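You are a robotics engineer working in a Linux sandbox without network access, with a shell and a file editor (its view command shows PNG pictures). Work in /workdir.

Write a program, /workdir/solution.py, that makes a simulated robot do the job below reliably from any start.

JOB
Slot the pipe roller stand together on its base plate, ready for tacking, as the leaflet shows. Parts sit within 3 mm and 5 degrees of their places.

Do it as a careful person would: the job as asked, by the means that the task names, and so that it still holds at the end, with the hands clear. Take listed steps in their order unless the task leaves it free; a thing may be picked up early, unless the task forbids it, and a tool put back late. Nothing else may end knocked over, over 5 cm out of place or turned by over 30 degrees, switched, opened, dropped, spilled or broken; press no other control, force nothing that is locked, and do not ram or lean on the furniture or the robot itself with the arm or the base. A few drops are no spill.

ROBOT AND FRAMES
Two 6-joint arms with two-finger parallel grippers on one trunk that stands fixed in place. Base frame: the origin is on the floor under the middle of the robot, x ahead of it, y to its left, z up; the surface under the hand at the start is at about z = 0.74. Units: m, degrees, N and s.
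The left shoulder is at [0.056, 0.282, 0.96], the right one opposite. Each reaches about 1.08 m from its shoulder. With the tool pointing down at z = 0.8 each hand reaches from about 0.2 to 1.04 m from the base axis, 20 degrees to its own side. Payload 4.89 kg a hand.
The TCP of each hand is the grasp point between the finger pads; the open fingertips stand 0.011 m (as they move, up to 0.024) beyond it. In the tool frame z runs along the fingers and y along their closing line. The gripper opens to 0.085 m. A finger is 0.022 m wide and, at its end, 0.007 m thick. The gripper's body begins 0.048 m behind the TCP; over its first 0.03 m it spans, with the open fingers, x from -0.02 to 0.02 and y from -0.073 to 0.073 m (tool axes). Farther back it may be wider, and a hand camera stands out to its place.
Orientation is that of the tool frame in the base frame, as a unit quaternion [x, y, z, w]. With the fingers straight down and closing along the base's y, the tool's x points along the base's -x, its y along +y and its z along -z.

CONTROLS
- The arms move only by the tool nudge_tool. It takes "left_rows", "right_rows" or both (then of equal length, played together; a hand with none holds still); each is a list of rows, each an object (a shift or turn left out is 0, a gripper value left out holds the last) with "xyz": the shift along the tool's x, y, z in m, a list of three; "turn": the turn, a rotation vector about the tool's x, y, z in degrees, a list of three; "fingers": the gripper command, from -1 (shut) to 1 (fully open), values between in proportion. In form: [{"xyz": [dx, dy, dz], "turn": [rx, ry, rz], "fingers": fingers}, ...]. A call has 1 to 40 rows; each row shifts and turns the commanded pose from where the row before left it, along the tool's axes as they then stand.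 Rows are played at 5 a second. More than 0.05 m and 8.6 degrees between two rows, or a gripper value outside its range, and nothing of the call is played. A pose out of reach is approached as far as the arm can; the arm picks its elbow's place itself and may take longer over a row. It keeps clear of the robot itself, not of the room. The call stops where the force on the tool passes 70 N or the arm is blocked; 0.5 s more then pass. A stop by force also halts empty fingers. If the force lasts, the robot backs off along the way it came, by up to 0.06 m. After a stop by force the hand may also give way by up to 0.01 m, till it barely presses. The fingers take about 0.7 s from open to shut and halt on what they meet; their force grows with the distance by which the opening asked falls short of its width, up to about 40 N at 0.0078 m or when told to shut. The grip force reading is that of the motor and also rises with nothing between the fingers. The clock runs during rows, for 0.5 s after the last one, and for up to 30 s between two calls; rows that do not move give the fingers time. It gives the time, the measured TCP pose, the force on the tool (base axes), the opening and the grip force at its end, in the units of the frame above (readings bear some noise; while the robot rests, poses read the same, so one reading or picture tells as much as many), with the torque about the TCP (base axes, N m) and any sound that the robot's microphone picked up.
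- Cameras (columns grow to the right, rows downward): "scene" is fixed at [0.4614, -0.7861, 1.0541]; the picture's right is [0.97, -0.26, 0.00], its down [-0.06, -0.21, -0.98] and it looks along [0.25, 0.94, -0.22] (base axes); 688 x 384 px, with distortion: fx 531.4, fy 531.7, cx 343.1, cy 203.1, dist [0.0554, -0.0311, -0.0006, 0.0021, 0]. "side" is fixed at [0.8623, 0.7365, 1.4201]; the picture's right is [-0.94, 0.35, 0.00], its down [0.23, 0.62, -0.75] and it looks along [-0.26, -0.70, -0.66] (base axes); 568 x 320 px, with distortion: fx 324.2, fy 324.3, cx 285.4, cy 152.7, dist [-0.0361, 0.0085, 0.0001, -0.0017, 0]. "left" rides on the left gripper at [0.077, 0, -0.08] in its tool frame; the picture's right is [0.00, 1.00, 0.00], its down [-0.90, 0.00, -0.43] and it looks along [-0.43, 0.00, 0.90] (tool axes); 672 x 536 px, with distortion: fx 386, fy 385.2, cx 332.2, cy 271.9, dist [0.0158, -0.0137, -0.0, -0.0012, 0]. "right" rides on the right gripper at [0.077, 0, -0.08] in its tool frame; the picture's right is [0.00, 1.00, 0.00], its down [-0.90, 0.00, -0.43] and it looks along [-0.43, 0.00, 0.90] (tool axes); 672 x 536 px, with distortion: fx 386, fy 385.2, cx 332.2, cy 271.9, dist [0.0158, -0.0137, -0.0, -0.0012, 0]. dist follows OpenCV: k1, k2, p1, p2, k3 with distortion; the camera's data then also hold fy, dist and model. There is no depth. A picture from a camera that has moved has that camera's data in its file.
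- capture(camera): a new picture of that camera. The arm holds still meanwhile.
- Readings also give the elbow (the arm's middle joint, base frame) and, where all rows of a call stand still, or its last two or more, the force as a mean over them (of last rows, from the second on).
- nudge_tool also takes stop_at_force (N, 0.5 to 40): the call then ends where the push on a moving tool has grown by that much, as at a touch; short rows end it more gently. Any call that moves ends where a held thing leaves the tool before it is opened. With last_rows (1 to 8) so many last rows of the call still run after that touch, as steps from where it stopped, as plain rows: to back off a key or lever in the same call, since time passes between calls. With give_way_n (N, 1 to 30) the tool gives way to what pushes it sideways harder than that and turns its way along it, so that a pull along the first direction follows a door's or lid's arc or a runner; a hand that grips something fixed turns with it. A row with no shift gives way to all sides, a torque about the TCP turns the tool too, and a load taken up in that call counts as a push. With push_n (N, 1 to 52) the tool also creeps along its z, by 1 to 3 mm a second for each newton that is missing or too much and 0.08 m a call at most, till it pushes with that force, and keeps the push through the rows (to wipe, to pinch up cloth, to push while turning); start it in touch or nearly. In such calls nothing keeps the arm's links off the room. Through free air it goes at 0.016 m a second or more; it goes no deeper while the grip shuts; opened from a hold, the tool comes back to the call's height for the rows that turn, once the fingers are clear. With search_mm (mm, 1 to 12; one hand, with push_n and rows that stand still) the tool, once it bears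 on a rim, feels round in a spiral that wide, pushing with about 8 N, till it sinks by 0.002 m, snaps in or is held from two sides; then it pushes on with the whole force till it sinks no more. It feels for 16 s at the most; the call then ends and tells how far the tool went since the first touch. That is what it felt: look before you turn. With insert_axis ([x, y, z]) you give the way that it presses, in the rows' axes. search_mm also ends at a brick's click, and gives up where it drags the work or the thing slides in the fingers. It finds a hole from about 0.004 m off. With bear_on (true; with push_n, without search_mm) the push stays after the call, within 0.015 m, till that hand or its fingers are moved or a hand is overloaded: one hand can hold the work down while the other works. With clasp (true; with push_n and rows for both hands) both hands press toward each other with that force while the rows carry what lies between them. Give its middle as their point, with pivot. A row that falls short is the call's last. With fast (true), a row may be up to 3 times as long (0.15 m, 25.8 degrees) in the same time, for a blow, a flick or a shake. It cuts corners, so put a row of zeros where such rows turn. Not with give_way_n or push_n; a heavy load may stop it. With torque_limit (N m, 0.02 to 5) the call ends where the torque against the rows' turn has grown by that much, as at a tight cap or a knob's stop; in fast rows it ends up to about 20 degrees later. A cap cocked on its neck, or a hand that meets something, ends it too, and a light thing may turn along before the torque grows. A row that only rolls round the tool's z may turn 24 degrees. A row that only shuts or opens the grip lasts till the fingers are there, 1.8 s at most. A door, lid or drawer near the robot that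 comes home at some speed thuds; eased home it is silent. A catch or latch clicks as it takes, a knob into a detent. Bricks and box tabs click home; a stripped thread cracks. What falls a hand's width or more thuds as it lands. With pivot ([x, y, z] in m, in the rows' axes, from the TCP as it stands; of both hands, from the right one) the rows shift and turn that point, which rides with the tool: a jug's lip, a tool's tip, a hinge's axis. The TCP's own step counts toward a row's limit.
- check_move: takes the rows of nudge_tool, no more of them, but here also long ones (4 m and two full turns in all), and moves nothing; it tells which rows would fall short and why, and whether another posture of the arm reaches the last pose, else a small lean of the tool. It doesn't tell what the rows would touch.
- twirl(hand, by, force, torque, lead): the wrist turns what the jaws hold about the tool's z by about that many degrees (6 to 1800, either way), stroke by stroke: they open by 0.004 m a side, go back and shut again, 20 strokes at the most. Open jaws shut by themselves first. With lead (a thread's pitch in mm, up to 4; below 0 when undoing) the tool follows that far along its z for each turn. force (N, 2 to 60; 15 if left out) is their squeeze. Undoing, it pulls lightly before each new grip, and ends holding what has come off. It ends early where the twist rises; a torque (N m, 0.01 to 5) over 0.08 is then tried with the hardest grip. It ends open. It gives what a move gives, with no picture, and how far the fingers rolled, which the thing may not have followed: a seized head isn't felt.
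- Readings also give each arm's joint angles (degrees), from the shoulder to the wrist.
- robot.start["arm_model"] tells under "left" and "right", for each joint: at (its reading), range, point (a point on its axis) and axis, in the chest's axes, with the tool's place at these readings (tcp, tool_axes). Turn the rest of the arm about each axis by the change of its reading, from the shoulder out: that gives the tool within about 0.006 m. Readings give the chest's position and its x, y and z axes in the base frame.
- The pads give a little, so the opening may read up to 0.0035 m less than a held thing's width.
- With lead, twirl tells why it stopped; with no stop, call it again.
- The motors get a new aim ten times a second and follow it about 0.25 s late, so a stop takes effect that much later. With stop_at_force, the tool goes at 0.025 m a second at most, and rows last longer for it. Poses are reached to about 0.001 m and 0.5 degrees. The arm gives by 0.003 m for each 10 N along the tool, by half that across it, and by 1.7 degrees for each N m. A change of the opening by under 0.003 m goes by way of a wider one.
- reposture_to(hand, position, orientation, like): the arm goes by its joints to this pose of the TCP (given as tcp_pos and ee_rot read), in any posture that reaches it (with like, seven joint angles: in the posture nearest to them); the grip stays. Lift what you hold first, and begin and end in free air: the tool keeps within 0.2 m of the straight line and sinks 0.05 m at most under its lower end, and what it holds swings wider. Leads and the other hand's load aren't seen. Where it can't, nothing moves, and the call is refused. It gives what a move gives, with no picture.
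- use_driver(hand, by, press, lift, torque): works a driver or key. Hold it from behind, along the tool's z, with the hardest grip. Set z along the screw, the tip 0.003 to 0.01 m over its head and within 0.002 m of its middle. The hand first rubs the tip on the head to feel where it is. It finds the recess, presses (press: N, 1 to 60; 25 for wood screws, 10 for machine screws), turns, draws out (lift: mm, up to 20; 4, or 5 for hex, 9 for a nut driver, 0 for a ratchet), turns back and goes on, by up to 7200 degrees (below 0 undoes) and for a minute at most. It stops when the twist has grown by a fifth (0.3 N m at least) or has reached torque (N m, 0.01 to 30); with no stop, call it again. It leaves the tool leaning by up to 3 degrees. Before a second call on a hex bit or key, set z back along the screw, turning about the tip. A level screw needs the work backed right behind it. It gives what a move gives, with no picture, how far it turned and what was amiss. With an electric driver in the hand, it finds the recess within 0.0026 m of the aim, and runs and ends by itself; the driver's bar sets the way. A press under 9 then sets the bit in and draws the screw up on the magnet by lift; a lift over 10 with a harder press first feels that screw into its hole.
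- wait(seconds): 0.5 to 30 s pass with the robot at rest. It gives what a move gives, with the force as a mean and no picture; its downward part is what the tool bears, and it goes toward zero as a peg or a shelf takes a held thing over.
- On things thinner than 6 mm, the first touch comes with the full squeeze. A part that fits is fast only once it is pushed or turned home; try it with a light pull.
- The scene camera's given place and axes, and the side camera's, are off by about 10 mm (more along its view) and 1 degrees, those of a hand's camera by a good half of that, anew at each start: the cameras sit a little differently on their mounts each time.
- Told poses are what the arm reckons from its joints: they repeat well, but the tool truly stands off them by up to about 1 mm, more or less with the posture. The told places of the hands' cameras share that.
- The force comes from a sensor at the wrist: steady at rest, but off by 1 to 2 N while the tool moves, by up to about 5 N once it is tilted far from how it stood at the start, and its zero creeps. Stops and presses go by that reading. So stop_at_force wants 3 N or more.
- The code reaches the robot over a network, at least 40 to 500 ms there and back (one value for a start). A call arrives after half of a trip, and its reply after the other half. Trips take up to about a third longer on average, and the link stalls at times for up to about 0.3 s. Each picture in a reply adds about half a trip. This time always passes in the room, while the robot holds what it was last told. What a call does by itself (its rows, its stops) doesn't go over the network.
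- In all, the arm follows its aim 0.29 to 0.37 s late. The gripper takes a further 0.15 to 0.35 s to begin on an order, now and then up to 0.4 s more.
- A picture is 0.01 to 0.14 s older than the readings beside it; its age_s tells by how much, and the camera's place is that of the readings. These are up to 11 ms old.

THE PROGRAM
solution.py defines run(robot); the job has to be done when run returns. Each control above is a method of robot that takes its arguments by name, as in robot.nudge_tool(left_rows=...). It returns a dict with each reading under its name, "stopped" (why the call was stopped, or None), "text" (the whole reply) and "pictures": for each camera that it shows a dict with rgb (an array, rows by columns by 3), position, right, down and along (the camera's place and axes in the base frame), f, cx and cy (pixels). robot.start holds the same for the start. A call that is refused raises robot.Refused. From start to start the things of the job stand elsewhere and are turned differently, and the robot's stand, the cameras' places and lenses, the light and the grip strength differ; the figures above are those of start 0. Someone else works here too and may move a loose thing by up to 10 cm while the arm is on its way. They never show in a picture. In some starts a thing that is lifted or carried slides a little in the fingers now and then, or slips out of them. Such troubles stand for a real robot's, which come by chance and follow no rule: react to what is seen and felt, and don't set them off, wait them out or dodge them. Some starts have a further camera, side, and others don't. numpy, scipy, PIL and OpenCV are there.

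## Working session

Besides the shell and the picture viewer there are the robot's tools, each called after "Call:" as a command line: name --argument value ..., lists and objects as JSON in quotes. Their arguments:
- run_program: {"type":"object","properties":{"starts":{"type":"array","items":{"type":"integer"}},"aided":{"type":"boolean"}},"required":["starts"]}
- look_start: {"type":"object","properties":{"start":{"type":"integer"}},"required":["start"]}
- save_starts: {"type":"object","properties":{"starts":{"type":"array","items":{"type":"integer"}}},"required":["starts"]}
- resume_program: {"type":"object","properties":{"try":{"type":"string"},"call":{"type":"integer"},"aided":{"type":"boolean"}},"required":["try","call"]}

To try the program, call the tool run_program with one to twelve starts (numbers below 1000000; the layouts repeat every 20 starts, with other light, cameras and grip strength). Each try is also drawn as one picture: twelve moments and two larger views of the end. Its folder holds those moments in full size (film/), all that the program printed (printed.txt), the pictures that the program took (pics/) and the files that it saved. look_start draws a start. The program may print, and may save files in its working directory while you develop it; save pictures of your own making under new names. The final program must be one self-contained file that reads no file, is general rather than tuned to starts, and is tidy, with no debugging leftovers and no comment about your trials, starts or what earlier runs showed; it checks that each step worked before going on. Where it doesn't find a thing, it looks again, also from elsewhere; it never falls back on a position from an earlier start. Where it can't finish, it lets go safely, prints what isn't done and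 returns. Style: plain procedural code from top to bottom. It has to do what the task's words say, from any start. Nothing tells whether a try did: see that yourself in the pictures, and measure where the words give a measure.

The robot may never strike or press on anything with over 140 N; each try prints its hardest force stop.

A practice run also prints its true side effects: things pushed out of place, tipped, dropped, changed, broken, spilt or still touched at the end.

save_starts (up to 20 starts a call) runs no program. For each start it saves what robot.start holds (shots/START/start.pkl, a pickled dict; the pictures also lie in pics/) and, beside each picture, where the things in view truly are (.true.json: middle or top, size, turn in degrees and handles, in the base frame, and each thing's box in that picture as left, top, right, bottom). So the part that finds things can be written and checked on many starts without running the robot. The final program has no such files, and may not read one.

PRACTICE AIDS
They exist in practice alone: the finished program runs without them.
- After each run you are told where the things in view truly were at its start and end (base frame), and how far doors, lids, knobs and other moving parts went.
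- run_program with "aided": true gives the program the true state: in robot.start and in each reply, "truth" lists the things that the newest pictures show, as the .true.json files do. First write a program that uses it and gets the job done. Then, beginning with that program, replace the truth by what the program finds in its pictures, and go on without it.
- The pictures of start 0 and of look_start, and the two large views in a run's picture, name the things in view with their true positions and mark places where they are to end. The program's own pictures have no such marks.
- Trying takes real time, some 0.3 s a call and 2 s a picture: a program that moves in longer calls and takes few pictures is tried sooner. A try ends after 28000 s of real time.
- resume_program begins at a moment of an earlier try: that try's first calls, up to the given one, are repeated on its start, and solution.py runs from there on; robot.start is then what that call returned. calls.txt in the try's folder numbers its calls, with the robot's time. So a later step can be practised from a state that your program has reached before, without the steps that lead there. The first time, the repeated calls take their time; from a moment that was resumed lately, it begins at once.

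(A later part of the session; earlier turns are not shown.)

```bash
cd /workdir/dev; cat p4_find.py
```

```text
# ---------------------------------------------------------------- finding things

GRID = np.array([2.5, 2.5, 4]) * MM
MAP_X, MAP_Y = 0.22 + GRID[0] * np.arange(384), -0.72 + GRID[1] * np.arange(576)

# How far a thing may lie from where it is expected: standing as it should, or lying anyhow.
STANDING = {"plate": spread(6, 6, 0.7, 0.15, 0.15, 3), "nut": spread(6, 6, 0.7, 1, 1, 30),
            "cheek": spread(6, 6, 0.2, 1, 0.2, 3), "web": spread(6, 6, 0.2, 1, 0.2, 3),
            "roller": spread(6, 6, 0.4, 0, 0.5, 3), "handle": spread(6, 6, 0.4, 1.5, 0.5, 3)}
ANYHOW = spread(2, 2, 2, 8, 8, 8)
# How a nut can rest: in a hole, upright, tipped, on its side, upside down. Its lean, and its hexagon's middle (mm).
NUT_RESTS = ((0, 5.5), (0, 9.5), (46, 10.6), (90, 9.5), (180, 5.5))
NUT_MIDDLE = pose(z=5.5 * MM)
HOLDERS = {"cheek": "rack", "web": "rack", "roller": "board", "handle": "board"}


def viewpoint(hand, point, distance, yaw=0, pitch=0, roll=0):
    """The tool pose from which the hand's camera has a point in the part of its picture that the fingers leave free."""
    turn = pose(yaw=yaw, pitch=pitch, roll=roll) @ DOWN
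    aimed = apply(turn @ cell["mount"][hand], np.array([0, -0.15, 1]) * distance)
    return within_reach(hand, pose(*(point - aimed)) @ turn)


def look_over_table(variant):
    """Pictures of the whole table from high above; each variant takes them from other places."""
    views = []
    for hand, side in zip(HANDS, (1, -1)):
        y, yaw, height = ((0.22, 0, 0.38), (0.1, -40, 0.33), (0.36, 35, 0.33))[variant % 3]
        for x, pitch in ((0.48, 0), (0.64, -8), (0.78, -20)):
            T = pose(x, side * (y + 0.04) - 0.04, cell["table"] + height, pitch=pitch) @ pose(yaw=side * yaw) @ DOWN
            travel(hand, within_reach(hand, T))
            views.append(look(hand))
    return views


def edge_map(views, xs, ys, zs):
    """The edges that the views show on the levels of a grid, as a spectrum, and the grid's corner."""
    fields = [cv2.GaussianBlur(view["field"] * view["free"][..., None], (0, 0), 1.8) for view in views]
    levels = []
    for z in zs:
        ground = np.stack(np.broadcast_arrays(xs[:, None], ys, z), -1)
        total, seen = 0, 0
        for view, field in zip(views, fields):
            pixels = project(view, ground)
            ahead = unit(np.gradient(pixels, axis=0)) @ [1, -1j]
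            total, seen = total - lookup(field, pixels) @ [1, 1j] * ahead ** 2, seen + lookup(view["free"], pixels)
        levels.append(total / np.maximum(seen, 1))
    return fftn(np.dstack(levels).astype(np.complex64)), np.array([xs[0], ys[0], zs[0]])


def scan(edges, kind, rest, turns, count):
    """Shifts and turns a thing, from the pose it rests in, all over an edge map. Returns its likeliest poses."""
    spectrum, corner = edges
    points, tangents = edges_from([0, 0, 20], kind, rest)
    best, which = -1, 0
    for turn in turns:
        T = pose(yaw=turn) @ rest
        cells = -np.round(apply(T, points) / GRID).astype(int) % spectrum.shape
        kernel = np.zeros(spectrum.shape, np.complex64)
        kernel[tuple(cells.T)] = (tangents @ T[:2, :3].T @ [1, 1j]) ** 2
        scores = ifftn(spectrum * fftn(kernel)).real / np.abs(kernel).sum()
        best, which = np.maximum(scores, best), np.where(scores > best, turn, which)
    poses = []
    for _ in range(count):
        i, j, k = np.unravel_index(best.argmax(), best.shape)
        poses.append(pose(*(corner + GRID * [i, j, k]), which[i, j, k]) @ rest)
        best[max(i - 6, 0):i + 7, max(j - 6, 0):j + 7] = -1
    return poses


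def best_view(views, kind, T):
    """The view that shows most of a thing."""
    return max(views, key=lambda view: len(visible_edges(view, kind, T)[0])
               / np.linalg.norm(view["camera"][:3, 3] - T[:3, 3]) ** 0.5)


def find_flat(views, kind, top):
    """Finds the plate, the rack or the board by its outline. Returns the pose and the share of its edges found."""
    span, fits = np.arange(-16, 16.1, 2), []
    for T in scan(edge_map(views, MAP_X, MAP_Y, [cell["table"] + top]), kind, np.eye(4), range(-90, 90, 2), 6):
        if all(gap(T, U)[0] > 0.1 for other, U in scenery() if other in ("plate", "rack", "board") and other != kind):
            fits.append(locate(best_view(views, kind, T), kind, T, shifts(x=span, y=span, rz=(-2, -1, 0, 1, 2)),
                               spread(10, 10, 4, 0.7, 0.7, 3), scenery(*of_kind(kind)), 2))
    return best_of(fits)


def note(kind, T):
    cell["things"].append({"kind": kind, "pose": T})


def forget(things):
    cell["things"] = [thing for thing in cell["things"] if not any(thing is other for other in things)]


def plate_pose():
    return of_kind("plate")[0]["pose"]


def on_plate(part):
    return (np.abs(apply(inv(plate_pose()), part["pose"][:3, 3])[:2]) < SHAPES["plate"][0]["high"][:2]).all()


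def set_pose(thing, T):
    """Notes where a thing is; the parts that sit on the plate go with it."""
    thing["pose"] = T
    for part in cell["things"]:
        if "seat" in part:
            part["pose"] = plate_pose() @ part["seat"]


def find_base(kind, views):
    """Finds the plate, the rack or the board, from elsewhere if these views don't show it."""
    top = {"plate": 8, "rack": 10, "board": 12}[kind] * MM
    for variant in range(1, 5):
        T, share = find_flat(views, kind, top)
        if share > (0.6 if kind == "plate" else 0.45):
            break
        views = look_over_table(variant)
    else:
        return False
    T = pose(*T[:2, 3], cell["table"] + top, yaw_of(T))
    if of_kind(kind):
        before = of_kind(kind)[0]
        set_pose(before, min((T, T @ pose(yaw=180)), key=lambda U: gap(U, before["pose"])[1]))
    else:
        note(kind, T)
    return True


def find_leaflet(views):
    """Finds the leaflet, which the hands have to keep clear of."""
    places = pose(z=cell["table"]) @ shifts(x=np.arange(650, 1200, 7), y=np.arange(-400, 500, 14),
                                            rz=np.arange(-116, -63, 2))
    points, tangents = edges_from([0, -0.3, 0.5], "leaflet", np.eye(4))
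    scores = sum(match(view, points[::7], tangents[::7], places, 3) for view in views)
    T, share, _ = refine(views, "leaflet", places[scores.argmax()], spread(15, 15, 0.3, 0.1, 0.1, 3), (),
                         (8, 6, 4, 3, 2, 2))
    forget(of_kind("leaflet"))
    note("leaflet", T)
    return share


def calibrate(hand):
    """Finds how the camera truly sits on the hand, from several views of the plate."""
    plate, told, sightings = of_kind("plate")[0], cell["mount"][hand], []
    span, loose = np.arange(-16, 16.1, 2), spread(10, 10, 10, 2, 2, 3)
    for angles in ((0, 0, 0), (0, 20, 0), (-60, 0, 15), (-120, 0, 0), (0, -15, 0), (60, 0, -15), (120, 0, 0)):
        travel(hand, viewpoint(hand, plate_pose()[:3, 3], 0.26, *angles))
        view = look(hand)
        steps = shifts(x=span, y=span, z=(-8, -4, 0, 4, 8), rz=(-2, -1, 0, 1, 2))
        T = locate(view, "plate", plate_pose(), steps, loose, scenery(plate))[0]
        T, share, _ = refine([view], "plate", T, loose, scenery(plate), (3, 2, 1.5, 1, 1, 1))
        if share < 0.6:
            continue
        sightings.append((view["tool"], inv(view["camera"]) @ T))
        level = pose(*T[:2, 3], cell["table"] + 8 * MM, yaw_of(T))

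        def misfit(v):
            mount, place = told @ from_vector(v[:6]), level @ from_vector(v[6:])
            errors = [to_vector(inv(at) @ place @ inv(seen) @ inv(mount)) / spread(0.3, 0.3, 0.3, 0.1, 0.1, 0.1)
                      for at, seen in sightings]
            return np.r_[np.ravel(errors), v / np.r_[spread(6, 6, 6, 0.7, 0.7, 0.7), spread(50, 50, 1, 0.1, 0.1, 20)]]

        v = least_squares(misfit, np.zeros(12), x_scale=MM).x
        cell["mount"][hand] = told @ from_vector(v[:6])
        set_pose(plate, level @ from_vector(v[6:]))
    cell["calibrated"][hand] = len(sightings) >= 5 and np.abs(misfit(v)).max() < 6
    if not cell["calibrated"][hand]:
        cell["mount"][hand] = told
    return cell["calibrated"][hand]


def nearer_hand(point):
    return HANDS[bool(point[1] < 0)]


def find_in_holder(kind, variant):
    """Finds the parts of a kind that stand in the rack or on the board."""
    name = HOLDERS[kind]
    holder = of_kind(name)[0]
    hand = nearer_hand(holder["pose"][:3, 3])
    yaw, pitch = ((0, -18), (35, -12), (-35, -5))[variant % 3]
    travel(hand, viewpoint(hand, holder["pose"][:3, 3] + [0, 0, 0.02], 0.29, yaw, pitch))
    view = look(hand)
    span = np.arange(-16, 16.1, 2)
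    T, share = locate(view, name, holder["pose"], shifts(x=span, y=span, rz=(-2, -1, 0, 1, 2)),
                      spread(8, 8, 0.1, 0.05, 0.05, 3), scenery(holder))
    if share > 0.4:
        holder["pose"] = T
    span = np.arange(-100, 100.1, 1.5)
    if name == "rack":
        layouts = [shifts(x=np.arange(-18, 18.1, 1.5), y=span, z=[6.5], rz=(-1, 0, 1))]
    else:
        layouts = [shifts(x=span, y=span, z=[25 if kind == "roller" else 0], rz=[turn]) for turn in (0, 90)]
    poses, scores = holder["pose"] @ np.vstack(layouts), []
    for layout in layouts:
        middle = holder["pose"] @ pose(z=layout[0, 2, 3], yaw=yaw_of(layout[0]))
        points, tangents = edges_from(view["camera"][:3, 3], kind, middle, [(name, holder["pose"])])
        sparse = slice(None, None, len(points) // 120 + 1)
        scores.append(match(view, points[sparse], tangents[sparse], holder["pose"] @ layout, 1.2))
    scores, span = np.concatenate(scores), np.arange(-2, 2.1, 1)
    for _ in range(8):
        for other, U in scenery():
            if other in PARTS and other != "nut":
                scores[np.linalg.norm(poses[:, :2, 3] - U[:2, 3], axis=1) < 0.027] = -1
        if len(of_kind(kind)) >= len(PARTS[kind]["seats"]):
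            break
        best = poses[scores.argmax()]
        T, share = locate(view, kind, best, shifts(x=span, y=span, rz=span), STANDING[kind], scenery(), 1)
        scores[np.linalg.norm(poses[:, :2, 3] - best[:2, 3], axis=1) < 0.008] = -1
        if share > (0.68 if name == "rack" else 0.55):
            note(kind, T)


def ground_under(points):
    """The height of whatever a small thing would stand on at a point, or at each of a stack."""
    tops = [T[2, 3] * (np.abs(apply(inv(T), points)[..., :2]) < SHAPES[kind][0]["high"][:2]).all(-1)
            for kind, T in scenery() if kind in ("plate", "rack", "board")]
    return np.maximum(np.max(tops, axis=0), cell["table"])


def point_under(view, pixel, z):
    """The point at a height that a pixel shows."""
    fx, fy, cx, cy = view["lens"][:4]
    ray = cv2.undistortPoints(np.float32([[pixel]]), np.array([[fx, 0, cx], [0, fy, cy], [0, 0, 1]]),
                              np.array(view["lens"][4:], float))[0, 0]
    eye, ray = view["camera"][:3, 3], view["camera"][:3, :3] @ np.r_[ray, 1]
    return eye + ray * (z - eye[2]) / min(ray[2], -0.05)


def red_spots(view, kind):
    """The middles of the spots in a view that have the size and colour of a nut or a roller and are no known thing."""
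    image, free, eye = view["image"], view["free"] > 0, view["camera"][:3, 3]
    grey, redness = image.mean(2), np.log((image[..., 0] + 8) / (image[..., 1] + 8))
    table = free & (view["level"] > np.median(view["level"][free]))
    redness -= np.median(redness[table])
    glint = grey > np.maximum(1.35 * cv2.medianBlur(grey.astype(np.uint8), 41), np.median(grey[table]))
    size, masks = 55 * MM, [redness > 0.5]
    if kind == "nut":
        size, masks = 22 * MM, [redness > 0.2, redness > 0.32, redness > 0.45, glint | (redness > 0.2)]
    spots = []
    for mask in masks:
        mask = cv2.morphologyEx((mask & free).astype(np.uint8), cv2.MORPH_OPEN, np.ones((2, 2)))
        for left, top, width, height, area in cv2.connectedComponentsWithStats(mask)[2][1:]:
            pixel = left + width / 2 - 1, top + height / 2 - 1
            spot = point_under(view, pixel, cell["table"] + 0.37 * size)
            spot = point_under(view, pixel, ground_under(spot) + 0.37 * size)
            scale = (spot - eye) @ view["camera"][:3, 2] / view["lens"][0] / size
            if (area * scale ** 2 > (0.145 if kind == "nut" else 0.3) and 0.55 < max(width, height) * scale < 1.9
                    and MAP_X[0] < spot[0] < MAP_X[-1] and MAP_Y[0] < spot[1] < MAP_Y[-1]
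                    and not hidden(eye, spot[None], scenery())[0]
                    and all(np.linalg.norm(spot - other) > 0.006 for other in spots)):
                spots.append(spot)
    return spots


def fit_nut(views, spot):
    """Fits a nut that lies about here, in whichever way. Returns its pose and the share of edges found."""
    grounds = {ground_under(T[:3, 3] + spot) for T in shifts(x=(-9, 0, 9), y=(-9, 0, 9))}
    span, guesses = np.arange(-7.5, 7.6, 1.5), []
    for ground in (pose(*spot[:2], z) for z in grounds):
        steps = ground @ shifts(x=span, y=span, rz=(-7, 0, 7))
        for lean, height in NUT_RESTS:
            for yaw in range(0, 360 if lean % 180 else 60, 20):
                rest, scores = pose(z=height * MM, yaw=yaw, roll=lean) @ inv(NUT_MIDDLE), np.zeros(len(steps))
                for view in views:
                    points, tangents = visible_edges(view, "nut", ground @ rest, scenery())
                    if len(points) > 40:
                        scores += match(view, points[::2], tangents[::2], steps @ rest, 1.2)
                guesses.append((scores.max(), steps[scores.argmax()] @ rest))
    guesses.sort(key=lambda guess: -guess[0])
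    fits = [refine(views, "nut", T, ANYHOW, scenery(), (2.5, 2, 1.5, 1, 1, 1))[:2] for _, T in guesses[:10]]
    T, share = best_of(fits)
    level = min((z + spigot for z in grounds for spigot in (0, 4 * MM)), key=lambda z: abs(z - T[2, 3]))
    if lean_of(T) < 8 and abs(level - T[2, 3]) < 2 * MM:
        T = pose(*T[:2, 3], level, yaw_of(T))
    return T, share


def look_around(spot, distance, yaws):
    """Close pictures of a spot from several sides."""
    hand, views = nearer_hand(spot), []
    for yaw in yaws:
        travel(hand, viewpoint(hand, spot, distance, yaw))
        views.append(look(hand))
    return views


def is_new(kind, T):
    return all(gap(T, other["pose"])[0] > 0.012 for other in of_kind(kind))


def inspect_nut(spot):
    """Looks closely at what may be a nut. Notes it, and tells so, if both its shape and its colour agree."""
    views = look_around(spot, 0.22, (-55, 55))
    T, share = fit_nut(views, spot)
    middle = (T @ NUT_MIDDLE)[:2, 3]
    coppery = sum(any(np.linalg.norm(red[:2] - middle) < 5 * MM for red in red_spots(view, "nut")) for view in views)
    found = share + 0.1 * coppery > 0.78 and is_new("nut", T)
    if found:
        note("nut", T)
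    return found


def find_nuts(views):
    """Inspects the spots in these views that look most like nuts, until all nuts are known."""
    fits, span = [], np.arange(-4.5, 4.6, 1.5)
    for view in views:
        for spot in red_spots(view, "nut"):
            T = pose(*spot[:2], ground_under(spot) + 4 * MM)
            fits.append(locate(view, "nut", T, shifts(x=span, y=span, rz=np.arange(-24, 31, 6)),
                               STANDING["nut"], scenery(), 2))
    done = [nut["pose"] for nut in of_kind("nut")]
    for T, share in sorted(fits, key=lambda fit: -fit[1]):
        if share > 0.4 and len(of_kind("nut")) < len(NUT_HOLES) and all(gap(T, U)[0] > 0.016 for U in done):
            inspect_nut(T[:3, 3])
            done.append(T)


def unexplained(view):
    """The view without the edges of the known things in its edge field."""
    known = np.zeros_like(view["field"])
    for thing in cell["things"]:
        points, tangents = visible_edges(view, thing["kind"], thing["pose"], scenery(thing))
        if len(points):
            T, half = thing["pose"], (3 if thing["kind"] not in PARTS else 1) * MM * tangents
            for a, b in zip(project(view, apply(T, points - half)), project(view, apply(T, points + half))):
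                dx, dy = unit(b - a).tolist()
                cv2.line(known, a.round().astype(int), b.round().astype(int), (dy * dy - dx * dx, -2 * dx * dy), 5)
    return dict(view, field=view["field"] * ((unit(view["field"]) * known).sum(2, keepdims=True) < 0.6))


def novelty(views, kind, T):
    """How much of a part's outline the edge fields show, if it lies at T. What other things would hide counts less."""
    found, count = 0, 0
    for view in views:
        points, tangents = visible_edges(view, kind, T, scenery())
        found += len(points) * match(view, points, tangents, T[None])[0] if len(points) else 0
        count += (len(points) + len(edges_from(view["camera"][:3, 3], kind, T)[0]) / 2) / 1.5
    return found / count


def sunk(kind, T):
    """How far a part at T reaches into the ground under it."""
    points = apply(T, edges_from([0, 0, -20], kind, T)[0])
    return np.max(ground_under(points) - points[:, 2])


def rests_of(kind):
    """The ways a fallen part can lie, from flat to steep, each with its lowest point at height 0."""
    angles = [(pitch, roll) for pitch in range(-33, 34, 11) for roll in range(0, 136, 15)
              if roll == 0 or kind != "roller"]
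    angles.sort(key=lambda angle: abs(angle[0]) + min(abs(angle[1] - 90), angle[1] + 20) / 2)
    rests = [pose(pitch=pitch, roll=roll) for pitch, roll in angles]
    return [raised(T, sunk(kind, T) - cell["table"]) for T in rests]


def fit_fallen(views, kind, T, grounded=False):
    """Fits a part that lies about as at T, or on the ground under that. Returns its pose and a score."""
    upward = np.abs(T[2, :3])
    doubt = spread(*(5 - 4.6 * upward), *(1.2 + 7 * upward)) if grounded else spread(5, 5, 5, 8, 8, 8)
    doubt[3] *= kind != "roller"
    T, share, _ = refine(views, kind, raised(T, grounded * sunk(kind, T)), doubt, scenery(), (5, 4, 3, 2, 1.5, 1, 1))
    T = raised(T, max(sunk(kind, T) - MM, 0))
    possible = is_new(kind, T) and not behind_leaflet(T[:3, 3])
    return T, possible * (0.7 * novelty(views, kind, T) + 0.3 * share + 0.03 * grounded)


def inspect_fallen(kind, spot):
    """Looks closely for a part that lies about here, in whichever way. Notes it, and tells so, if it is there."""
    views = [unexplained(view) for view in look_around(np.r_[spot, cell["table"] + 0.02], 0.29, (-100, 0, 100))]
    span, fits = np.arange(-48, 48), []
    edges = edge_map(views, spot[0] + GRID[0] * span, spot[1] + GRID[1] * span, cell["table"] + GRID[2] * np.r_[-2:22])
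    for rest in rests_of(kind):
        fits += [fit_fallen(views, kind, T, grounded)
                 for T in scan(edges, kind, rest, range(0, 360, 5), 3) for grounded in (False, True)]
        fits = [best_of(fits), fit_fallen(views, kind, best_of(fits)[0])]
        if best_of(fits)[1] > 0.56:
            break
    T, score = best_of(fits)
    if score > 0.48:
        note(kind, T)
    return score > 0.48


def find_fallen(kind, views):
    """Looks for a part where these views show something like it, and where a part was last lost."""
    if kind == "roller":
        places = [(pose(*spot), 1) for view in views for spot in red_spots(view, kind)]
    else:
        views = [unexplained(view) for view in views]
        edges = edge_map(views, MAP_X, MAP_Y, cell["table"] + GRID[2] * np.r_[-2:8])
        places = [fit_fallen(views, kind, T, True)
                  for rest in (rests_of(kind)[0], np.eye(4)) for T in scan(edges, kind, rest, range(0, 360, 5), 10)]
    done = []
    for T, _ in sorted(places + [(cell["lost"], 0.4)], key=lambda place: -place[1]):
        spot = (T @ pose(z=0.02))[:2, 3]
        if len(done) < 3 and all(np.linalg.norm(spot - other) > 0.06 for other in done):
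            if inspect_fallen(kind, spot):
                return
            done.append(spot)


def survey():
    """Finds the plate, the leaflet and the holders, sets up both hand cameras and finds the parts."""
    views = look_over_table(0)
    if not find_base("plate", views):
        return False
    find_leaflet(views)
    for hand in HANDS:
        if not (calibrate(hand) or find_base("plate", look_over_table(1)) and calibrate(hand)):
            return False
    for view in views:
        place_camera(view)
    find_leaflet(views)
    if not (find_base("board", views) and find_base("rack", views)):
        return False
    for kind in HOLDERS:
        find_in_holder(kind, 0)
    find_nuts(views)
    cell["lost"] = cell["home"] = of_kind("rack")[0]["pose"]
    return True


def find_again(kind, variant):
    """Looks over the table once more for the plate and for the parts of a kind that are missing."""
    views = look_over_table(variant)
    find_base("plate", views)
    if kind == "nut":
        find_nuts(views)
    elif find_base(HOLDERS[kind], views):
        forget([part for part in of_kind(kind) if not on_plate(part)])
        find_in_holder(kind, variant)
        if len(of_kind(kind)) < len(PARTS[kind]["seats"]):
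            find_fallen(kind, views)
```

```bash
cd /workdir/dev; cat p5_plan.py
```

```text
# ---------------------------------------------------------------- choosing grips

# In the leaflet's order. seats: on the plate. symmetry: the yaw after which a part looks the same.
# width, approach, release: openings of the fingers. level, tips: the heights of the grip and of the fingertips.
# clear: the height over its seat at which the part touches nothing. engaged: that under which its seat guides it.
# All in mm and degrees.
PARTS = {
    "nut": {"seats": [(x, y, 0, 90) for x, y in NUT_HOLES], "symmetry": 60,
            "width": 19, "approach": 29, "release": 28, "level": 5.5, "tips": 1.5, "clear": 12, "engaged": 2},
    "cheek": {"seats": [(0, -28, 0, 0), (0, 28, 0, 0)], "symmetry": 180,
              "width": 5, "approach": 22, "release": 16, "level": 28, "tips": 18, "clear": 15, "engaged": 4},
    "web": {"seats": [(0, 0, 0, 90), (-80, 0, 0, 90), (80, 0, 0, 90)], "symmetry": 180,
            "width": 5, "approach": 22, "release": 16, "level": 28, "tips": 16, "clear": 50, "engaged": 4},
    "roller": {"seats": [(-48, 0, 55, 90), (48, 0, 55, 90)], "symmetry": 180,
               "width": 50, "approach": 66, "release": 58, "level": 0, "tips": -9, "clear": 45, "engaged": 6},
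    "handle": {"seats": [(-122, 0, 0, 90), (122, 0, 0, 90)], "symmetry": 180,
               "width": 10, "approach": 28, "release": 22, "level": 55, "tips": 37, "clear": 15, "engaged": 4},
}
HOVER = 0.07


def seats_of(kind):
    return [pose(x * MM, y * MM, z * MM, yaw) for x, y, z, yaw in PARTS[kind]["seats"]]


def grip_at(frame, width, depth):
    """The tool pose against a frame's z whose fingertips, closed to this width, are that deep past its origin (mm)."""
    return frame @ pose(z=tip_depth(width * MM) - depth * MM) @ DOWN


def family(kind, grips, **sizes):
    """Grips, given as tool poses in the part's frame with how awkward each is, that share the fingers' openings."""
    return dict(PARTS[kind], grips=np.array([T for T, _ in grips]), costs=np.array([cost for _, cost in grips]), **sizes)


def usual_grips(kind, tilts=range(-40, 41, 10), sides=(0,)):
    """The grips by which a part can be put into its seat."""
    sizes, grips = PARTS[kind], []
    for tilt, side, roll, short in product(tilts, sides, (-12, 0, 12) if kind in ("roller", "handle") else (0,),
                                           {"nut": (0,), "roller": (0, 5)}.get(kind, (0, 6, 12))):
        if kind == "nut":
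            slope = np.sin(np.radians(tilt))
            frame, depth = pose(-8 * MM * slope, 0, (sizes["tips"] + 11 * abs(slope)) * MM, pitch=tilt), 0
        else:
            frame = pose(side * MM, 0, sizes["level"] * MM, pitch=tilt, roll=roll)
            depth = sizes["level"] - sizes["tips"] - short
        grips.append((grip_at(frame, sizes["width"], depth), (tilt / 20) ** 2 + abs(roll) / 8 + short))
    return family(kind, grips)


def makeshift_grips():
    """The families of grips on a nut that lies anyhow: across its sides from all round, and on its two ends."""
    across, ends = [], []
    for side, depth in product((-4, 0, 4), (-1.5, 0, 2, 4, 6)):
        cost = max(4 - depth, 0) ** 2 / 5 + abs(side) / 4
        for tilt in range(-180, 180, 9):
            if depth + 5.5 * abs(np.cos(np.radians(tilt))) >= 3:
                across.append((grip_at(NUT_MIDDLE @ pose(pitch=tilt) @ pose(x=side * MM), 19, depth), cost))
        for spin in (0, 180):
            ends.append((grip_at(pose(z=3.5 * MM, roll=90) @ pose(x=side * MM, yaw=spin), 15, depth - 2), cost + 8))
    return [family("nut", across, symmetry=30), family("nut", ends, symmetry=15, width=15, approach=23, release=23)]


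def axle_grips():
    """The grips on the two ends of a roller's axle."""
    grips = [(grip_at(pose(yaw=90, pitch=tilt), 75, 8), (tilt / 20) ** 2) for tilt in range(-40, 41, 10)]
    return family("roller", grips, width=75, approach=85, release=85)


def edge_grips(kind):
    """The grips on a part that lies flat, across its edges or on a leg, which leave room for the other hand."""
    side, level, width, spin, bite = {"cheek": (0, 24.5, 49, 0, 1.5), "web": (32, 22, 44, 0, 1.5),
                                      "handle": (24, 18, 10, 90, 4)}[kind]
    grips = []
    for x, flip, roll, extra in product({-side, side}, (0, 180), range(-16, 17, 8), (-1, -0.5, 0, 2, 5)):
        frame = pose(x * MM, 0, level * MM, roll=-90) @ pose(yaw=spin + flip, roll=roll)
        depth = bite + extra + width / 2 * abs(np.sin(np.radians(roll)))
        grips.append((grip_at(frame, width, depth), abs(roll) / 4 + max(-3 * extra, 0) - extra / 3))
    return family(kind, grips, width=width, approach=width + 10, release=width + 10)


def clearance(points, things):
    """For each row of points, how near it comes to the table or to one of the things."""
    nearest = np.minimum(points[..., 2] - cell["table"], 0.02)
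    for kind, T in things:
        for solid in SHAPES[kind]:
            if "raster" not in solid:
                continue
            if "distance" not in solid:
                outside = 1 - np.pad(solid["raster"], 100)
                solid["distance"] = cv2.distanceTransform(outside, cv2.DIST_L2, 5) * MM / 4
            local = apply(inv(T @ solid["frame"]), points)
            near = ((local > solid["low"] - 0.02) & (local < solid["high"] + 0.02)).all(-1)
            local = local[near]
            column, row = np.round((local[:, :2] - solid["low"][:2]) * 4 / MM + 100).astype(int).T
            above = np.maximum(0, np.maximum(local[:, 2] - solid["high"][2], solid["low"][2] - local[:, 2]))
            nearest[near] = np.minimum(nearest[near], np.hypot(solid["distance"][row, column], above))
    return nearest.min(-1)


def backed(T, distance):
    """A tool pose drawn back: upward, or along the fingers if one of them is under the other."""
    return raised(T, distance) if abs(T[2, 1]) < 0.22 else T @ pose(z=-distance)


def access(hand, grips, places, width, opening, obstacles):
    """The cost of bringing the open hand to each of the grips on a part at each of the places."""
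    tools = (places[None] @ grips[:, None]).reshape(-1, 4, 4)
    obstacles = [(kind, T) for kind, T in obstacles if gap(T, places[0])[0] < (0.25 if kind in PARTS else 0.45)]
    outside = hand_points(opening * MM) + [0, 0, tip_depth(width * MM) - tip_depth(opening * MM)]
    cost, from_above = np.full(len(tools), np.inf), np.flatnonzero(tools[:, 2, 2] < -0.57)
    for first in range(0, len(from_above), 200):
        some = from_above[first:first + 200]
        T = tools[some]
        room = solve_arm(hand, np.r_[T, [backed(U, HOVER) for U in T]])[1].reshape(2, -1).min(0)
        some, T, room = some[room > 8], T[room > 8], room[room > 8]
        space = clearance(outside @ T[:, :3, :3].transpose(0, 2, 1) + T[:, None, :3, 3], obstacles) / MM
        cost[some] = (np.where(space > 0.8, np.maximum(6 - space, 0) ** 2 / 10, np.inf)
                      + (np.maximum(45 - room, 0) / 18) ** 2 + 0.2 * T[:, 0, 0] + 2 * (1 + T[:, 2, 2]))
    return cost.reshape(len(grips), len(places))


def routes(part, grips, targets, hands=HANDS):
    """For each target, a stack of poses in the plate's frame, the best way to take the part to one of them."""
    turns, obstacles = shifts(rz=range(0, 360, grips["symmetry"])), scenery(part)
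    best = [dict(grips, cost=np.inf) for _ in targets]
    for hand in hands:
        here = access(hand, grips["grips"], part["pose"] @ turns, grips["width"], grips["approach"], obstacles)
        usable = np.flatnonzero(np.isfinite(here).any(1))
        for route, places in zip(best, targets if len(usable) else ()):
            there = access(hand, grips["grips"][usable], plate_pose() @ places, grips["width"], grips["release"],
                           obstacles) + [lean_of(place) / 6 for place in places]
            cost = here[usable].min(1) + grips["costs"][usable] + there.min(1)
            g = cost.argmin()
            if cost[g] < route["cost"]:
                route.update(cost=cost[g], hand=hand, grip=grips["grips"][usable[g]],
                             turn=turns[here[usable[g]].argmin()], place=places[there[g].argmin()])
    return best


def loose_parts(kind):
    return [part for part in of_kind(kind) if "seat" not in part]


def next_transfer(parts, grips, hands=HANDS):
    """The part to take to a seat next and its route, chosen so that the other parts keep a seat in reach."""
    kind = parts[0]["kind"]
    seats, turns = seats_of(kind), shifts(rz=range(0, 360, PARTS[kind]["symmetry"]))
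    cost, table = np.full((len(parts), len(seats)), 99.0), {}
    for i, part in enumerate(parts):
        others = [inv(plate_pose()) @ other["pose"] for other in of_kind(kind) if other is not part]
        free = [j for j, seat in enumerate(seats) if all(gap(seat, T)[0] > 0.025 for T in others)]
        for j, route in zip(free, routes(part, grips, [seats[j] @ turns for j in free], hands)):
            cost[i, j], table[i, j] = min(route["cost"], 99), route
    pairs = [pair for pair in zip(*linear_sum_assignment(cost)) if cost[pair] < 99]
    if pairs:
        i, j = min(pairs, key=lambda pair: cost[pair])
        return parts[i], dict(table[i, j], way="seat")


def next_detour(nuts):
    """A nut that is tipped or hard to get at, and a route that sets it down on the plate, as upright as can be."""
    for nut, x, grips in product(nuts, (0, -80, 80), makeshift_grips()):
        places = np.array([pose(x * MM, 0, 12 * MM, yaw, lean) @ inv(NUT_MIDDLE)
                           for yaw in range(0, 360, 45) for lean in (0, -15, 15, -46, 46, -90, 90, -110, 110)])
        if all(gap(plate_pose() @ places[0], T)[0] > 0.04 for kind, T in scenery(nut) if kind == "nut"):
            route = routes(nut, grips, [places])[0]
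            if np.isfinite(route["cost"]):
                return nut, dict(route, way="detour")


def next_handover(parts):
    """A part that lies flat, and a route that holds it up, at a slant, in front of the other hand."""
    for part in parts:
        options = [routes(part, edge_grips(part["kind"]),
                          [inv(plate_pose()) @ pose(0.55, 0, cell["table"] + 0.25, yaw, roll=45)[None]], [hand])[0]
                   for hand, yaw in zip(HANDS, (0, 180))]
        route = min(options, key=lambda option: option["cost"])
        if np.isfinite(route["cost"]):
            return part, dict(route, way="handover")


def next_drag(parts):
    """A part that lies hemmed in or far out, and a route that drags it into the open under the shut fingertips."""
    span, lengths, headings = np.arange(-280, 281, 2) * MM, np.arange(0, 151, 5), np.arange(0, 360, 10)
    ways = (shifts(rz=headings)[:, None] @ shifts(x=lengths))[..., :3, 3]
    for part in parts:
        kind, T = part["kind"], part["pose"]
        middle = apply(T, [0, 0, PARTS[kind]["level"] * MM])
        outline = apply(T, edges_from([0, 0, -20], kind, T)[0][::3])
        levels = max(outline[:, 2].min(), cell["table"]) + np.array([4, 14]) * MM
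        free = clearance(np.stack(np.meshgrid(middle[0] + span, middle[1] + span, levels), -1), scenery(part)) > MM
        room = 2 * cv2.distanceTransform(free.astype(np.uint8), cv2.DIST_L2, 5)
        room = lookup(room, ((outline - middle + ways[:, :, None])[..., :2] - span[0]) / (2 * MM))
        overlap, ahead = (room < 0.5).mean(2), middle[0] + ways[..., 0]
        passable = np.maximum.accumulate(overlap, 1) < overlap[0, 0] + 0.03
        passable &= ahead > min(middle[0] - MM, of_kind("board")[0]["pose"][0, 3] - 0.17)
        worth = np.minimum(room.min(2), 32) - lengths / 10 - 0.4 * np.maximum(ahead - 0.82, 0) / MM
        gain = passable * (worth - worth[0, 0])
        grips = [(inv(T) @ grip_at(pose(*middle, yaw, tilt), 0, -PARTS[kind]["width"] / 2), tilt / 5)
                 for yaw in range(0, 360, 30) for tilt in (0, 15)]
        for heading in sorted(range(len(ways)), key=lambda k: -gain[k].max()):
            end = inv(plate_pose()) @ pose(*ways[heading, gain[heading].argmax()]) @ T
            if gain[heading].max() > 3:
                route = routes(part, family(kind, grips, symmetry=360, width=0, approach=0, release=0), [end[None]])[0]
                if np.isfinite(route["cost"]):
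                    return part, dict(route, way="drag")


def next_step(kind):
    """The part of a kind to move next, those lying on the plate first, and its route. None if none can be got at."""
    for parts in ([part for part in loose_parts(kind) if on_plate(part)], loose_parts(kind)):
        handy = [part for part in parts if kind != "nut" or lean_of(part["pose"]) < 8]
        step = handy and next_transfer(handy, usual_grips(kind))
        if parts and not step:
            step = (next_detour(parts) if kind == "nut" else
                    next_transfer(parts, axle_grips()) if kind == "roller" else next_handover(parts))
        if step:
            return step
    return next_drag(loose_parts(kind))
```

```bash
cd /workdir/dev; cat p6_job.py; cat hook_log.py
```

```text
# ---------------------------------------------------------------- the job

# How far a part may have slid in the fingers.
HELD = {"nut": spread(3, 0.3, 3, 0.5, 5, 1), "cheek": spread(4, 0.3, 4, 0.2, 4, 0.2),
        "web": spread(4, 0.3, 4, 0.2, 4, 0.2), "roller": spread(4, 0.5, 4, 0, 4, 0.5),
        "handle": spread(4, 1.5, 4, 2, 4, 0.5)}
# The share of a thing's edges that a picture has to show.
SEEN = {"plate": 0.55, "nut": 0.55, "cheek": 0.45, "web": 0.45, "roller": 0.45, "handle": 0.42}


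def sight(view, thing):
    """Fits a thing that is about where it was last seen, and tells whether it is there."""
    kind, span = thing["kind"], np.arange(-6, 6.1, 1.2)
    turns = np.arange(-24, 31, 6) if kind == "nut" else np.arange(-3, 3.1, 0.75)
    steps, doubt = shifts(x=span, y=span, rz=turns), STANDING[kind]
    if lean_of(thing["pose"]) > 8:
        steps, doubt = shifts(x=span / 2, y=span / 2, z=span / 2), ANYHOW / 4
    elif kind in ("cheek", "web"):  # seen edge-on, they show little of where they stand along their length
        steps, doubt = shifts(y=span, rz=turns), doubt * [0.05, 1, 1, 1, 1, 1]
    T, share = locate(view, kind, thing["pose"], steps, doubt, scenery(thing))
    if share > SEEN[kind]:
        set_pose(thing, T)
    return share > SEEN[kind]


def sight_held(view, kind, held):
    """The pose in the tool frame of a part that may have slid in the fingers from where it was gripped."""
    expected = view["tool"] @ held
    steps = shifts(x=np.arange(-8, 8.1, 1), z=np.arange(-12, 7.1, 1), ry=np.arange(-10, 10.1, 1))
    slid, slid_share = locate(view, kind, expected, steps, HELD[kind])
    T, share = locate(view, kind, expected, shifts(x=np.arange(-2, 2.1, 0.5)), HELD[kind] * [0.4, 1, 0.03, 1, 0.05, 1])
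    distance, angle = gap(T, slid)
    if slid_share > share + (0.02 if distance > 2.2 * MM or angle > 2 else 0.09):
        T, share = slid, slid_share
    return inv(view["tool"]) @ T if share > SEEN[kind] else held


def holds(route):
    return -3 < opening_of(route["hand"]) / MM - route["width"] < 3.5


def let_go(route):
    set_fingers(route["hand"], route["release"] * MM)
    move(route["hand"], backed(cell["aim"][route["hand"]], HOVER), step=0.02)


def grasp(part, route):
    """Closes the fingers on a part, and tells whether they have it; if not, the hand backs off."""
    hand, grip = route["hand"], route["turn"] @ route["grip"]
    set_fingers(hand, route["approach"] * MM)
    if travel(hand, backed(part["pose"] @ grip, HOVER)) or not sight(look(hand), part):
        return False
    route["origin"] = part["pose"] @ grip
    move(hand, backed(route["origin"], 0.04))
    if any(not move(hand, route["origin"], step=0.004, stop_at_force=7) for _ in range(2)):
        set_fingers(hand, 0)
        if holds(route):
            return True
    let_go(dict(route, release=route["approach"]))
    return False


def pick(part, route):
    """Takes hold of a part and lifts it, and tells whether it is in the fingers."""
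    if not grasp(part, route):
        return False
    move(route["hand"], raised(cell["aim"][route["hand"]], HOVER), step=0.012)
    return holds(route)


def carry(part, route, target):
    """Takes the held part to where the tool is at the target, and tells whether it is still in the fingers."""
    stopped = travel(route["hand"], target)
    part["pose"] = tool(route["hand"]) @ inv(route["grip"])
    return holds(route) and not stopped


def hand_over(part, route):
    """Holds a part up for the other hand to take by a usual grip. Returns the route of the hand that then has it."""
    giver, kind = route["hand"], part["kind"]
    if not carry(part, route, plate_pose() @ route["place"] @ route["grip"]):
        return route
    span = np.arange(-4, 4.1, 2)
    part["pose"], share = locate(look(giver), kind, part["pose"],
                                 shifts(span, span, span, range(-16, 17, 4), (-3, 0, 3), range(-8, 9, 4)), 2 * ANYHOW)
    cell["parked"][giver] = True
    grips = usual_grips(kind, (0,), (-48, 48) if kind == "cheek" else (0,))
    step = share > SEEN[kind] and next_transfer([part], grips, [other_hand(giver)])
    if step and grasp(*step):
        set_fingers(giver, route["release"] * MM)
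        move(giver, cell["aim"][giver] @ pose(z=-HOVER), step=0.02)
        route = dict(step[1], origin=cell["home"] @ step[1]["grip"])
    cell["parked"][giver] = False
    return route


def drag(part, route):
    """Sets the shut fingertips on a part and draws it along to its place."""
    hand, shift = route["hand"], (plate_pose() @ route["place"] - part["pose"])[:2, 3]
    set_fingers(hand, 0)
    if travel(hand, raised(part["pose"] @ route["grip"], HOVER)) or not sight(look(hand), part):
        return
    top = part["pose"] @ route["grip"]
    move(hand, raised(top, 0.02))
    if move(hand, raised(top, -9 * MM), step=0.002, stop_at_force=4):
        move(hand, pose(*shift) @ cell["aim"][hand], step=0.003, push_n=7)
        part["pose"] = pose(*shift) @ part["pose"]
    move(hand, raised(cell["aim"][hand], HOVER), step=0.02)


def lower(hand, goal):
    """Goes gently down until it touches, at most a little past the goal. Returns how far it stays above that."""
    move(hand, raised(goal, -3 * MM), step=0.0015, stop_at_force=8)
    return tool(hand)[2, 3] - goal[2, 3]


def feel_home(hand, width):
    """Presses the held part down and lets the tool feel round for the opening."""
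    downward = tool(hand)[:3, :3].T @ [0, 0, -1]
    play(hand, [{"xyz": [0, 0, 0]}] * 2, cell["aim"][hand], push_n=15, search_mm=width, insert_axis=downward.tolist())


def set_down(part, route, goal):
    """Takes the held part to where the tool is at the goal, and lets go once it rests."""
    hand = route["hand"]
    carry(part, route, raised(goal, HOVER))
    if holds(route):
        move(hand, raised(goal, 0.03))
        if lower(hand, goal) > 4 * MM and route["way"] == "seat" and part["kind"] in HOLDERS:
            feel_home(hand, 4)
        part["pose"] = goal @ inv(route["grip"])
        let_go(route)


def place(part, route):
    """Lowers the held part into its seat and lets go once it is down. Tells whether it did."""
    hand, kind, plate, clear = route["hand"], part["kind"], of_kind("plate")[0], route["clear"] * MM
    for attempt in range(3):
        if not holds(route):
            return False
        if not carry(part, route, raised(plate_pose() @ route["place"] @ route["grip"], 0.085)):
            continue
        for _ in range(2):
            view = look(hand)
            held = sight_held(view, kind, inv(route["grip"]))
            part["pose"] = view["tool"] @ held
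            if not sight(view, plate):
                find_base("plate", look_over_table(attempt))
                break
            goal = plate_pose() @ route["place"] @ inv(held)
            move(hand, raised(goal, clear))
            if not holds(route):
                return False
        else:
            unslid = (plate_pose() @ route["place"] @ route["grip"])[2, 3]
            if lower(hand, at_height(goal, min(goal[2, 3], unslid))) > 1.5 * MM and holds(route):
                feel_home(hand, 2.5 + attempt / 2)
            if holds(route) and tool(hand)[2, 3] < max(goal[2, 3], unslid) + route["engaged"] * MM:
                let_go(route)
                part["pose"] = plate_pose() @ route["place"]
                return True
            move(hand, at_height(cell["aim"][hand], goal[2, 3] + clear + 0.01), step=0.01)
    return False


def look_at_work(hand, point):
    """Pictures of a point on the plate from two sides, each with its camera set true to the plate."""
    views, span = [], np.arange(-6, 6.1, 1.2)
    for yaw in (-45, 45):
        travel(hand, viewpoint(hand, point + [0, 0, 0.01], 0.26, yaw, -22))
        view = look(hand)
        T, share = locate(view, "plate", plate_pose(), shifts(x=span, y=span, rz=(-2, -1, 0, 1, 2)),
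                          spread(6, 6, 1, 0.3, 0.3, 3), scenery(*of_kind("plate")))
        if share > SEEN["plate"]:
            view["camera"] = plate_pose() @ inv(T) @ view["camera"]
            views.append(view)
    return views


def review(hand, part):
    """Looks at a part that was just put in, and marks it as seated if it is. Tells whether it is there at all."""
    kind, seat, views = part["kind"], part["pose"], look_at_work(hand, part["pose"][:3, 3])
    doubt = spread(3, 3, 3, 0 if kind == "roller" else 4, 4, 8)
    fits = [refine(views, kind, raised(part["pose"], z * MM), doubt, scenery(part), (3, 2, 1.5, 1, 1, 1))[:2]
            for z in (0, 3.5, 7)]
    part["pose"], share = best_of(fits)
    distance, angle = gap(part["pose"], seat)
    if share > SEEN[kind] and distance < 2.5 * MM and angle < 4:
        part["seat"] = inv(plate_pose()) @ part["pose"]
    return share > SEEN[kind]


def advance(part, route):
    """Moves a loose part to its seat or to a better place. Tells whether it is then known where the part is."""
    if lean_of(part["pose"]) < 8 and not on_plate(part):
        cell["home"] = part["pose"]
    if route["way"] == "drag":
        drag(part, route)
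    elif pick(part, route):
        if route["way"] == "handover":
            route = hand_over(part, route)
        if route["way"] == "detour":
            set_down(part, route, plate_pose() @ route["place"] @ route["grip"])
            forget([part])
            return inspect_nut((plate_pose() @ route["place"] @ NUT_MIDDLE)[:3, 3])
        if route["way"] == "seat" and place(part, route) and review(route["hand"], part):
            return True
        if holds(route):
            set_down(part, route, route["origin"])
    cell["lost"] = part["pose"]
    forget([part])
    return False


def missing(kind):
    return len(PARTS[kind]["seats"]) - len(of_kind(kind)) + len(loose_parts(kind))


def fit_all(kind):
    """Seats all parts of a kind, looking for them again whenever a step fails. Tells whether they are all in."""
    searches = in_vain = 0
    for _ in range(missing(kind) + 12):
        if not missing(kind) or in_vain > 3:
            break
        step = next_step(kind)
        in_vain = 0 if step else in_vain + 1
        if not step:
            forget(loose_parts(kind))
        if not (step and advance(*step)):
            searches += 1
            find_again(kind, searches)
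    return not missing(kind)


def all_in_place():
    """Looks over the whole stand and forgets the parts that have plainly left their seats. Tells whether none has."""
    ends = sorted(apply(plate_pose(), [[-0.07, 0, 0], [0.07, 0, 0]]), key=lambda end: end[1])
    views, gone = [view for end in ends for view in look_at_work(nearer_hand(end), end)], []
    for part in cell["things"]:
        kind, T, others = part["kind"], part["pose"], scenery(part)
        shown = [view for view in views if "seat" in part and len(visible_edges(view, kind, T, others)[0])
                 > 0.3 * len(edges_from(view["camera"][:3, 3], kind, T)[0])]
        if shown and refine(shown, kind, T, spread(2, 2, 1, 3, 2, 3), others)[1] < 0.35:
            gone.append(part)
    forget(gone)
    return not gone


def run(robot):
    begin(robot)
    for _ in range(3 if survey() else 0):
        if not all(fit_all(kind) for kind in PARTS) or all_in_place():
            break
    for hand in HANDS:
        park(hand)
    for kind in PARTS:
        if missing(kind):
            print(f"Not done: {missing(kind)} of the {kind}s not seated")


# ================= development hooks
import pickle as _pk, time as _tm, traceback as _tb
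np.set_printoptions(precision=2, suppress=True, linewidth=220)
_L = {'f': None, 'views': [], 'truth': None, 'n': 0}
def _log(*a):
    if _L['f'] is None: _L['f'] = open('log.txt', 'w')
    print('%6.1f' % cell.get('reading', {}).get('t', 0), *a, file=_L['f'], flush=True)
def _v(T): return to_vector(T) / spread(1, 1, 1, 1, 1, 1)
class _Proxy:
    def __init__(s, r): s.r = r; s.start = r.start; s.Refused = r.Refused
    def __getattr__(s, n):
        f = getattr(s.r, n)
        def g(**k):
            r = f(**k); _L['n'] += 1
            if 'truth' in r and r['truth'] and n == 'capture': _L['truth'] = r['truth']
            if n == 'nudge_tool':
                h = 'left' if 'left_rows' in k else 'right'
                o = {a: b for a, b in k.items() if 'rows' not in a and a != 'insert_axis'}
                if o or r['stopped'] or 'fingers' in k[h + '_rows'][0]:
                    _log('  #%d' % _L['n'], h, o, 'p', np.array(r[h + '_tcp_pos']) * 1000, 'F', r[h + '_force'], 'w', r[h + '_gripper_width'], (r['stopped'] or '').replace('the force on the tool changed by as much as was asked','TOUCH').split(';')[0][:110])
                    if 'search_mm' in k or 'push_n' in k: _log('     ', [l for l in r['text'].split('\n') if not l.startswith(('left','right','chest','t:'))])
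            elif n != 'capture': _log('  #%d' % _L['n'], n, k, r.get('stopped'))
            return r
        return g
def _wrap(name, show):
    f = globals()[name]
    def g(*a, **k):
        t = _tm.process_time(); r = f(*a, **k); s = show(r, *a, **k)
        if s is not None: _log(name, s, '[%.1fs]' % (_tm.process_time() - t))
        return r
    globals()[name] = g
def _look(r, hand):
    _L['views'].append({'hand': hand, 'tool': r['tool'], 'opening': r['opening'], 'mount': cell['mount'][hand], 'calibrated': cell['calibrated'][hand], 'lens': r['lens'],
                        'things': [dict(t) for t in cell['things']], 'truth': _L['truth'], 'call': _L['n'], 'fits': []})
    r['index'] = len(_L['views']) - 1
    cv2.imwrite('v%03d.png' % r['index'], _L['rgb'][..., ::-1])
    _L['views'][-1]['t'] = cell['reading']['t']
_mv = make_view
def make_view(hand, picture, T, opening):
    _L['rgb'] = picture['rgb']; return _mv(hand, picture, T, opening)
def _locate(r, view, kind, T, *a, **k):
    if 'index' in view: _L['views'][view['index']]['fits'].append((kind, T, r[0], r[1]))
    return 'v%s %s d=%s share %.2f' % (view.get('index'), kind, _v(inv(T) @ r[0]), r[1])
_wrap('look', _look); _wrap('locate', _locate)
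_wrap('calibrate', lambda r, h: '%s %s mount %s plate %s' % (h, r, _v(inv(_L['m0'][h]) @ cell['mount'][h]), _v(plate_pose())))
def _route(r, *a):
    if not r: return 'none'
    p, q = r
    return '%s %s at %s lean %.0f -> %s lean %.0f %s cost %.1f tool lean %.0f/%.0f grip %s w%s' % (q['way'], p['kind'], p['pose'][:3, 3] * 1000, lean_of(p['pose']), q['place'][:2, 3] * 1000, lean_of(q['place']), q['hand'], q['cost'],
        180 - lean_of(p['pose'] @ q['turn'] @ q['grip']), 180 - lean_of(q['place'] @ q['grip']), _v(q['grip']).round(), q['width'])
_wrap('next_step', _route); _wrap('next_transfer', lambda r, p, g, h=None: _route(r) if h else None)
for _n in ('grasp', 'pick', 'place', 'advance', 'inspect_nut'): _wrap(_n, lambda r, *a: '==> %s' % bool(r))
_wrap('hand_over', lambda r, *a: '==> %s' % r['way'])
_wrap('inspect_fallen', lambda r, k, s: '%s v%d spot %s ==> %s %s best %.2f truth %s' % (k, len(_L['views']) - 3, s * 1000, r, (_v(cell['things'][-1]['pose']), lean_of(cell['things'][-1]['pose'])) if r else '', _L.pop('best', 0),
      [(t['centre'], t['yaw'], t['tilt']) for t in (_L['truth'] or []) if k in t['name']]))
def _ff(r, views, *a):
    if len(views) == 3: _L['best'] = max(_L.get('best', 0), r[1])
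    elif r[1] > .3: return ((r[0][:3, 3] * 1000).round().tolist(), round(r[1], 2))
_wrap('fit_fallen', _ff)
_wrap('set_down', lambda r, *a: 'done')
def _tr(T, kind):
    c = [t for t in (_L['truth'] or []) if kind in t['name'] and np.linalg.norm(np.array(t['centre'][:2]) - T[:2, 3]) < 0.02]
    return [(t['centre'], t['yaw'], t['tilt']) for t in c]
_wrap('fit_nut', lambda r, v, s: 'v%d %s yaw %.0f lean %.0f share %.2f truth %s' % (v[0]['index'], (r[0] @ NUT_MIDDLE)[:3, 3] * 1000, yaw_of(r[0]), lean_of(r[0]), r[1], _tr(r[0], 'nut')))
_rv, _rf = review, refine
def refine(*a, **k):
    r = _rf(*a, **k); _L.setdefault('shares', []).append(round(r[1], 2)); return r
def review(hand, part):
    before = part['pose']; r = _rv(hand, part)
    _log('review ==>', r, 'seated' if 'seat' in part else 'NOT SEATED', part['kind'], _v(inv(before) @ part['pose']), _L['shares'][-3:], _tr(before, part['kind']))
    return r
_aip = all_in_place
def all_in_place():
    r = _aip(); _log('all_in_place ==>', r, _L['shares'][-13:]); return r
_wrap('find_flat', lambda r, v, k, t: '%s %s %.2f' % (k, None if r[0] is None else _v(r[0]), r[1]))
_wrap('find_leaflet', lambda r, v: '%s %.2f' % (_v(of_kind('leaflet')[0]['pose']), r))
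_wrap('find_nuts', lambda r, v: '%s' % [(t['pose'][:3, 3] * 1000).round().tolist() for t in of_kind('nut')])
_wrap('find_in_holder', lambda r, k, v: '%s %s' % (k, [_v(t['pose'])[[0, 1, 2, 5]].round(1).tolist() for t in of_kind(k)]))
_begin = begin
def begin(robot):
    _begin(robot); _L['m0'] = dict(cell['mount'])
_run = run
def run(robot):
    t = _tm.time()
    try: _run(_Proxy(robot))
    except Exception:
        _log(_tb.format_exc()); print(_tb.format_exc()[-600:])
    finally:
        _pk.dump({'views': _L['views'], 'things': cell.get('things'), 'mount': cell.get('mount')}, open('views.pkl', 'wb'))
        print('t=%.0f real=%.0f views=%d' % (cell['reading']['t'], _tm.time() - t, len(_L['views'])))
```

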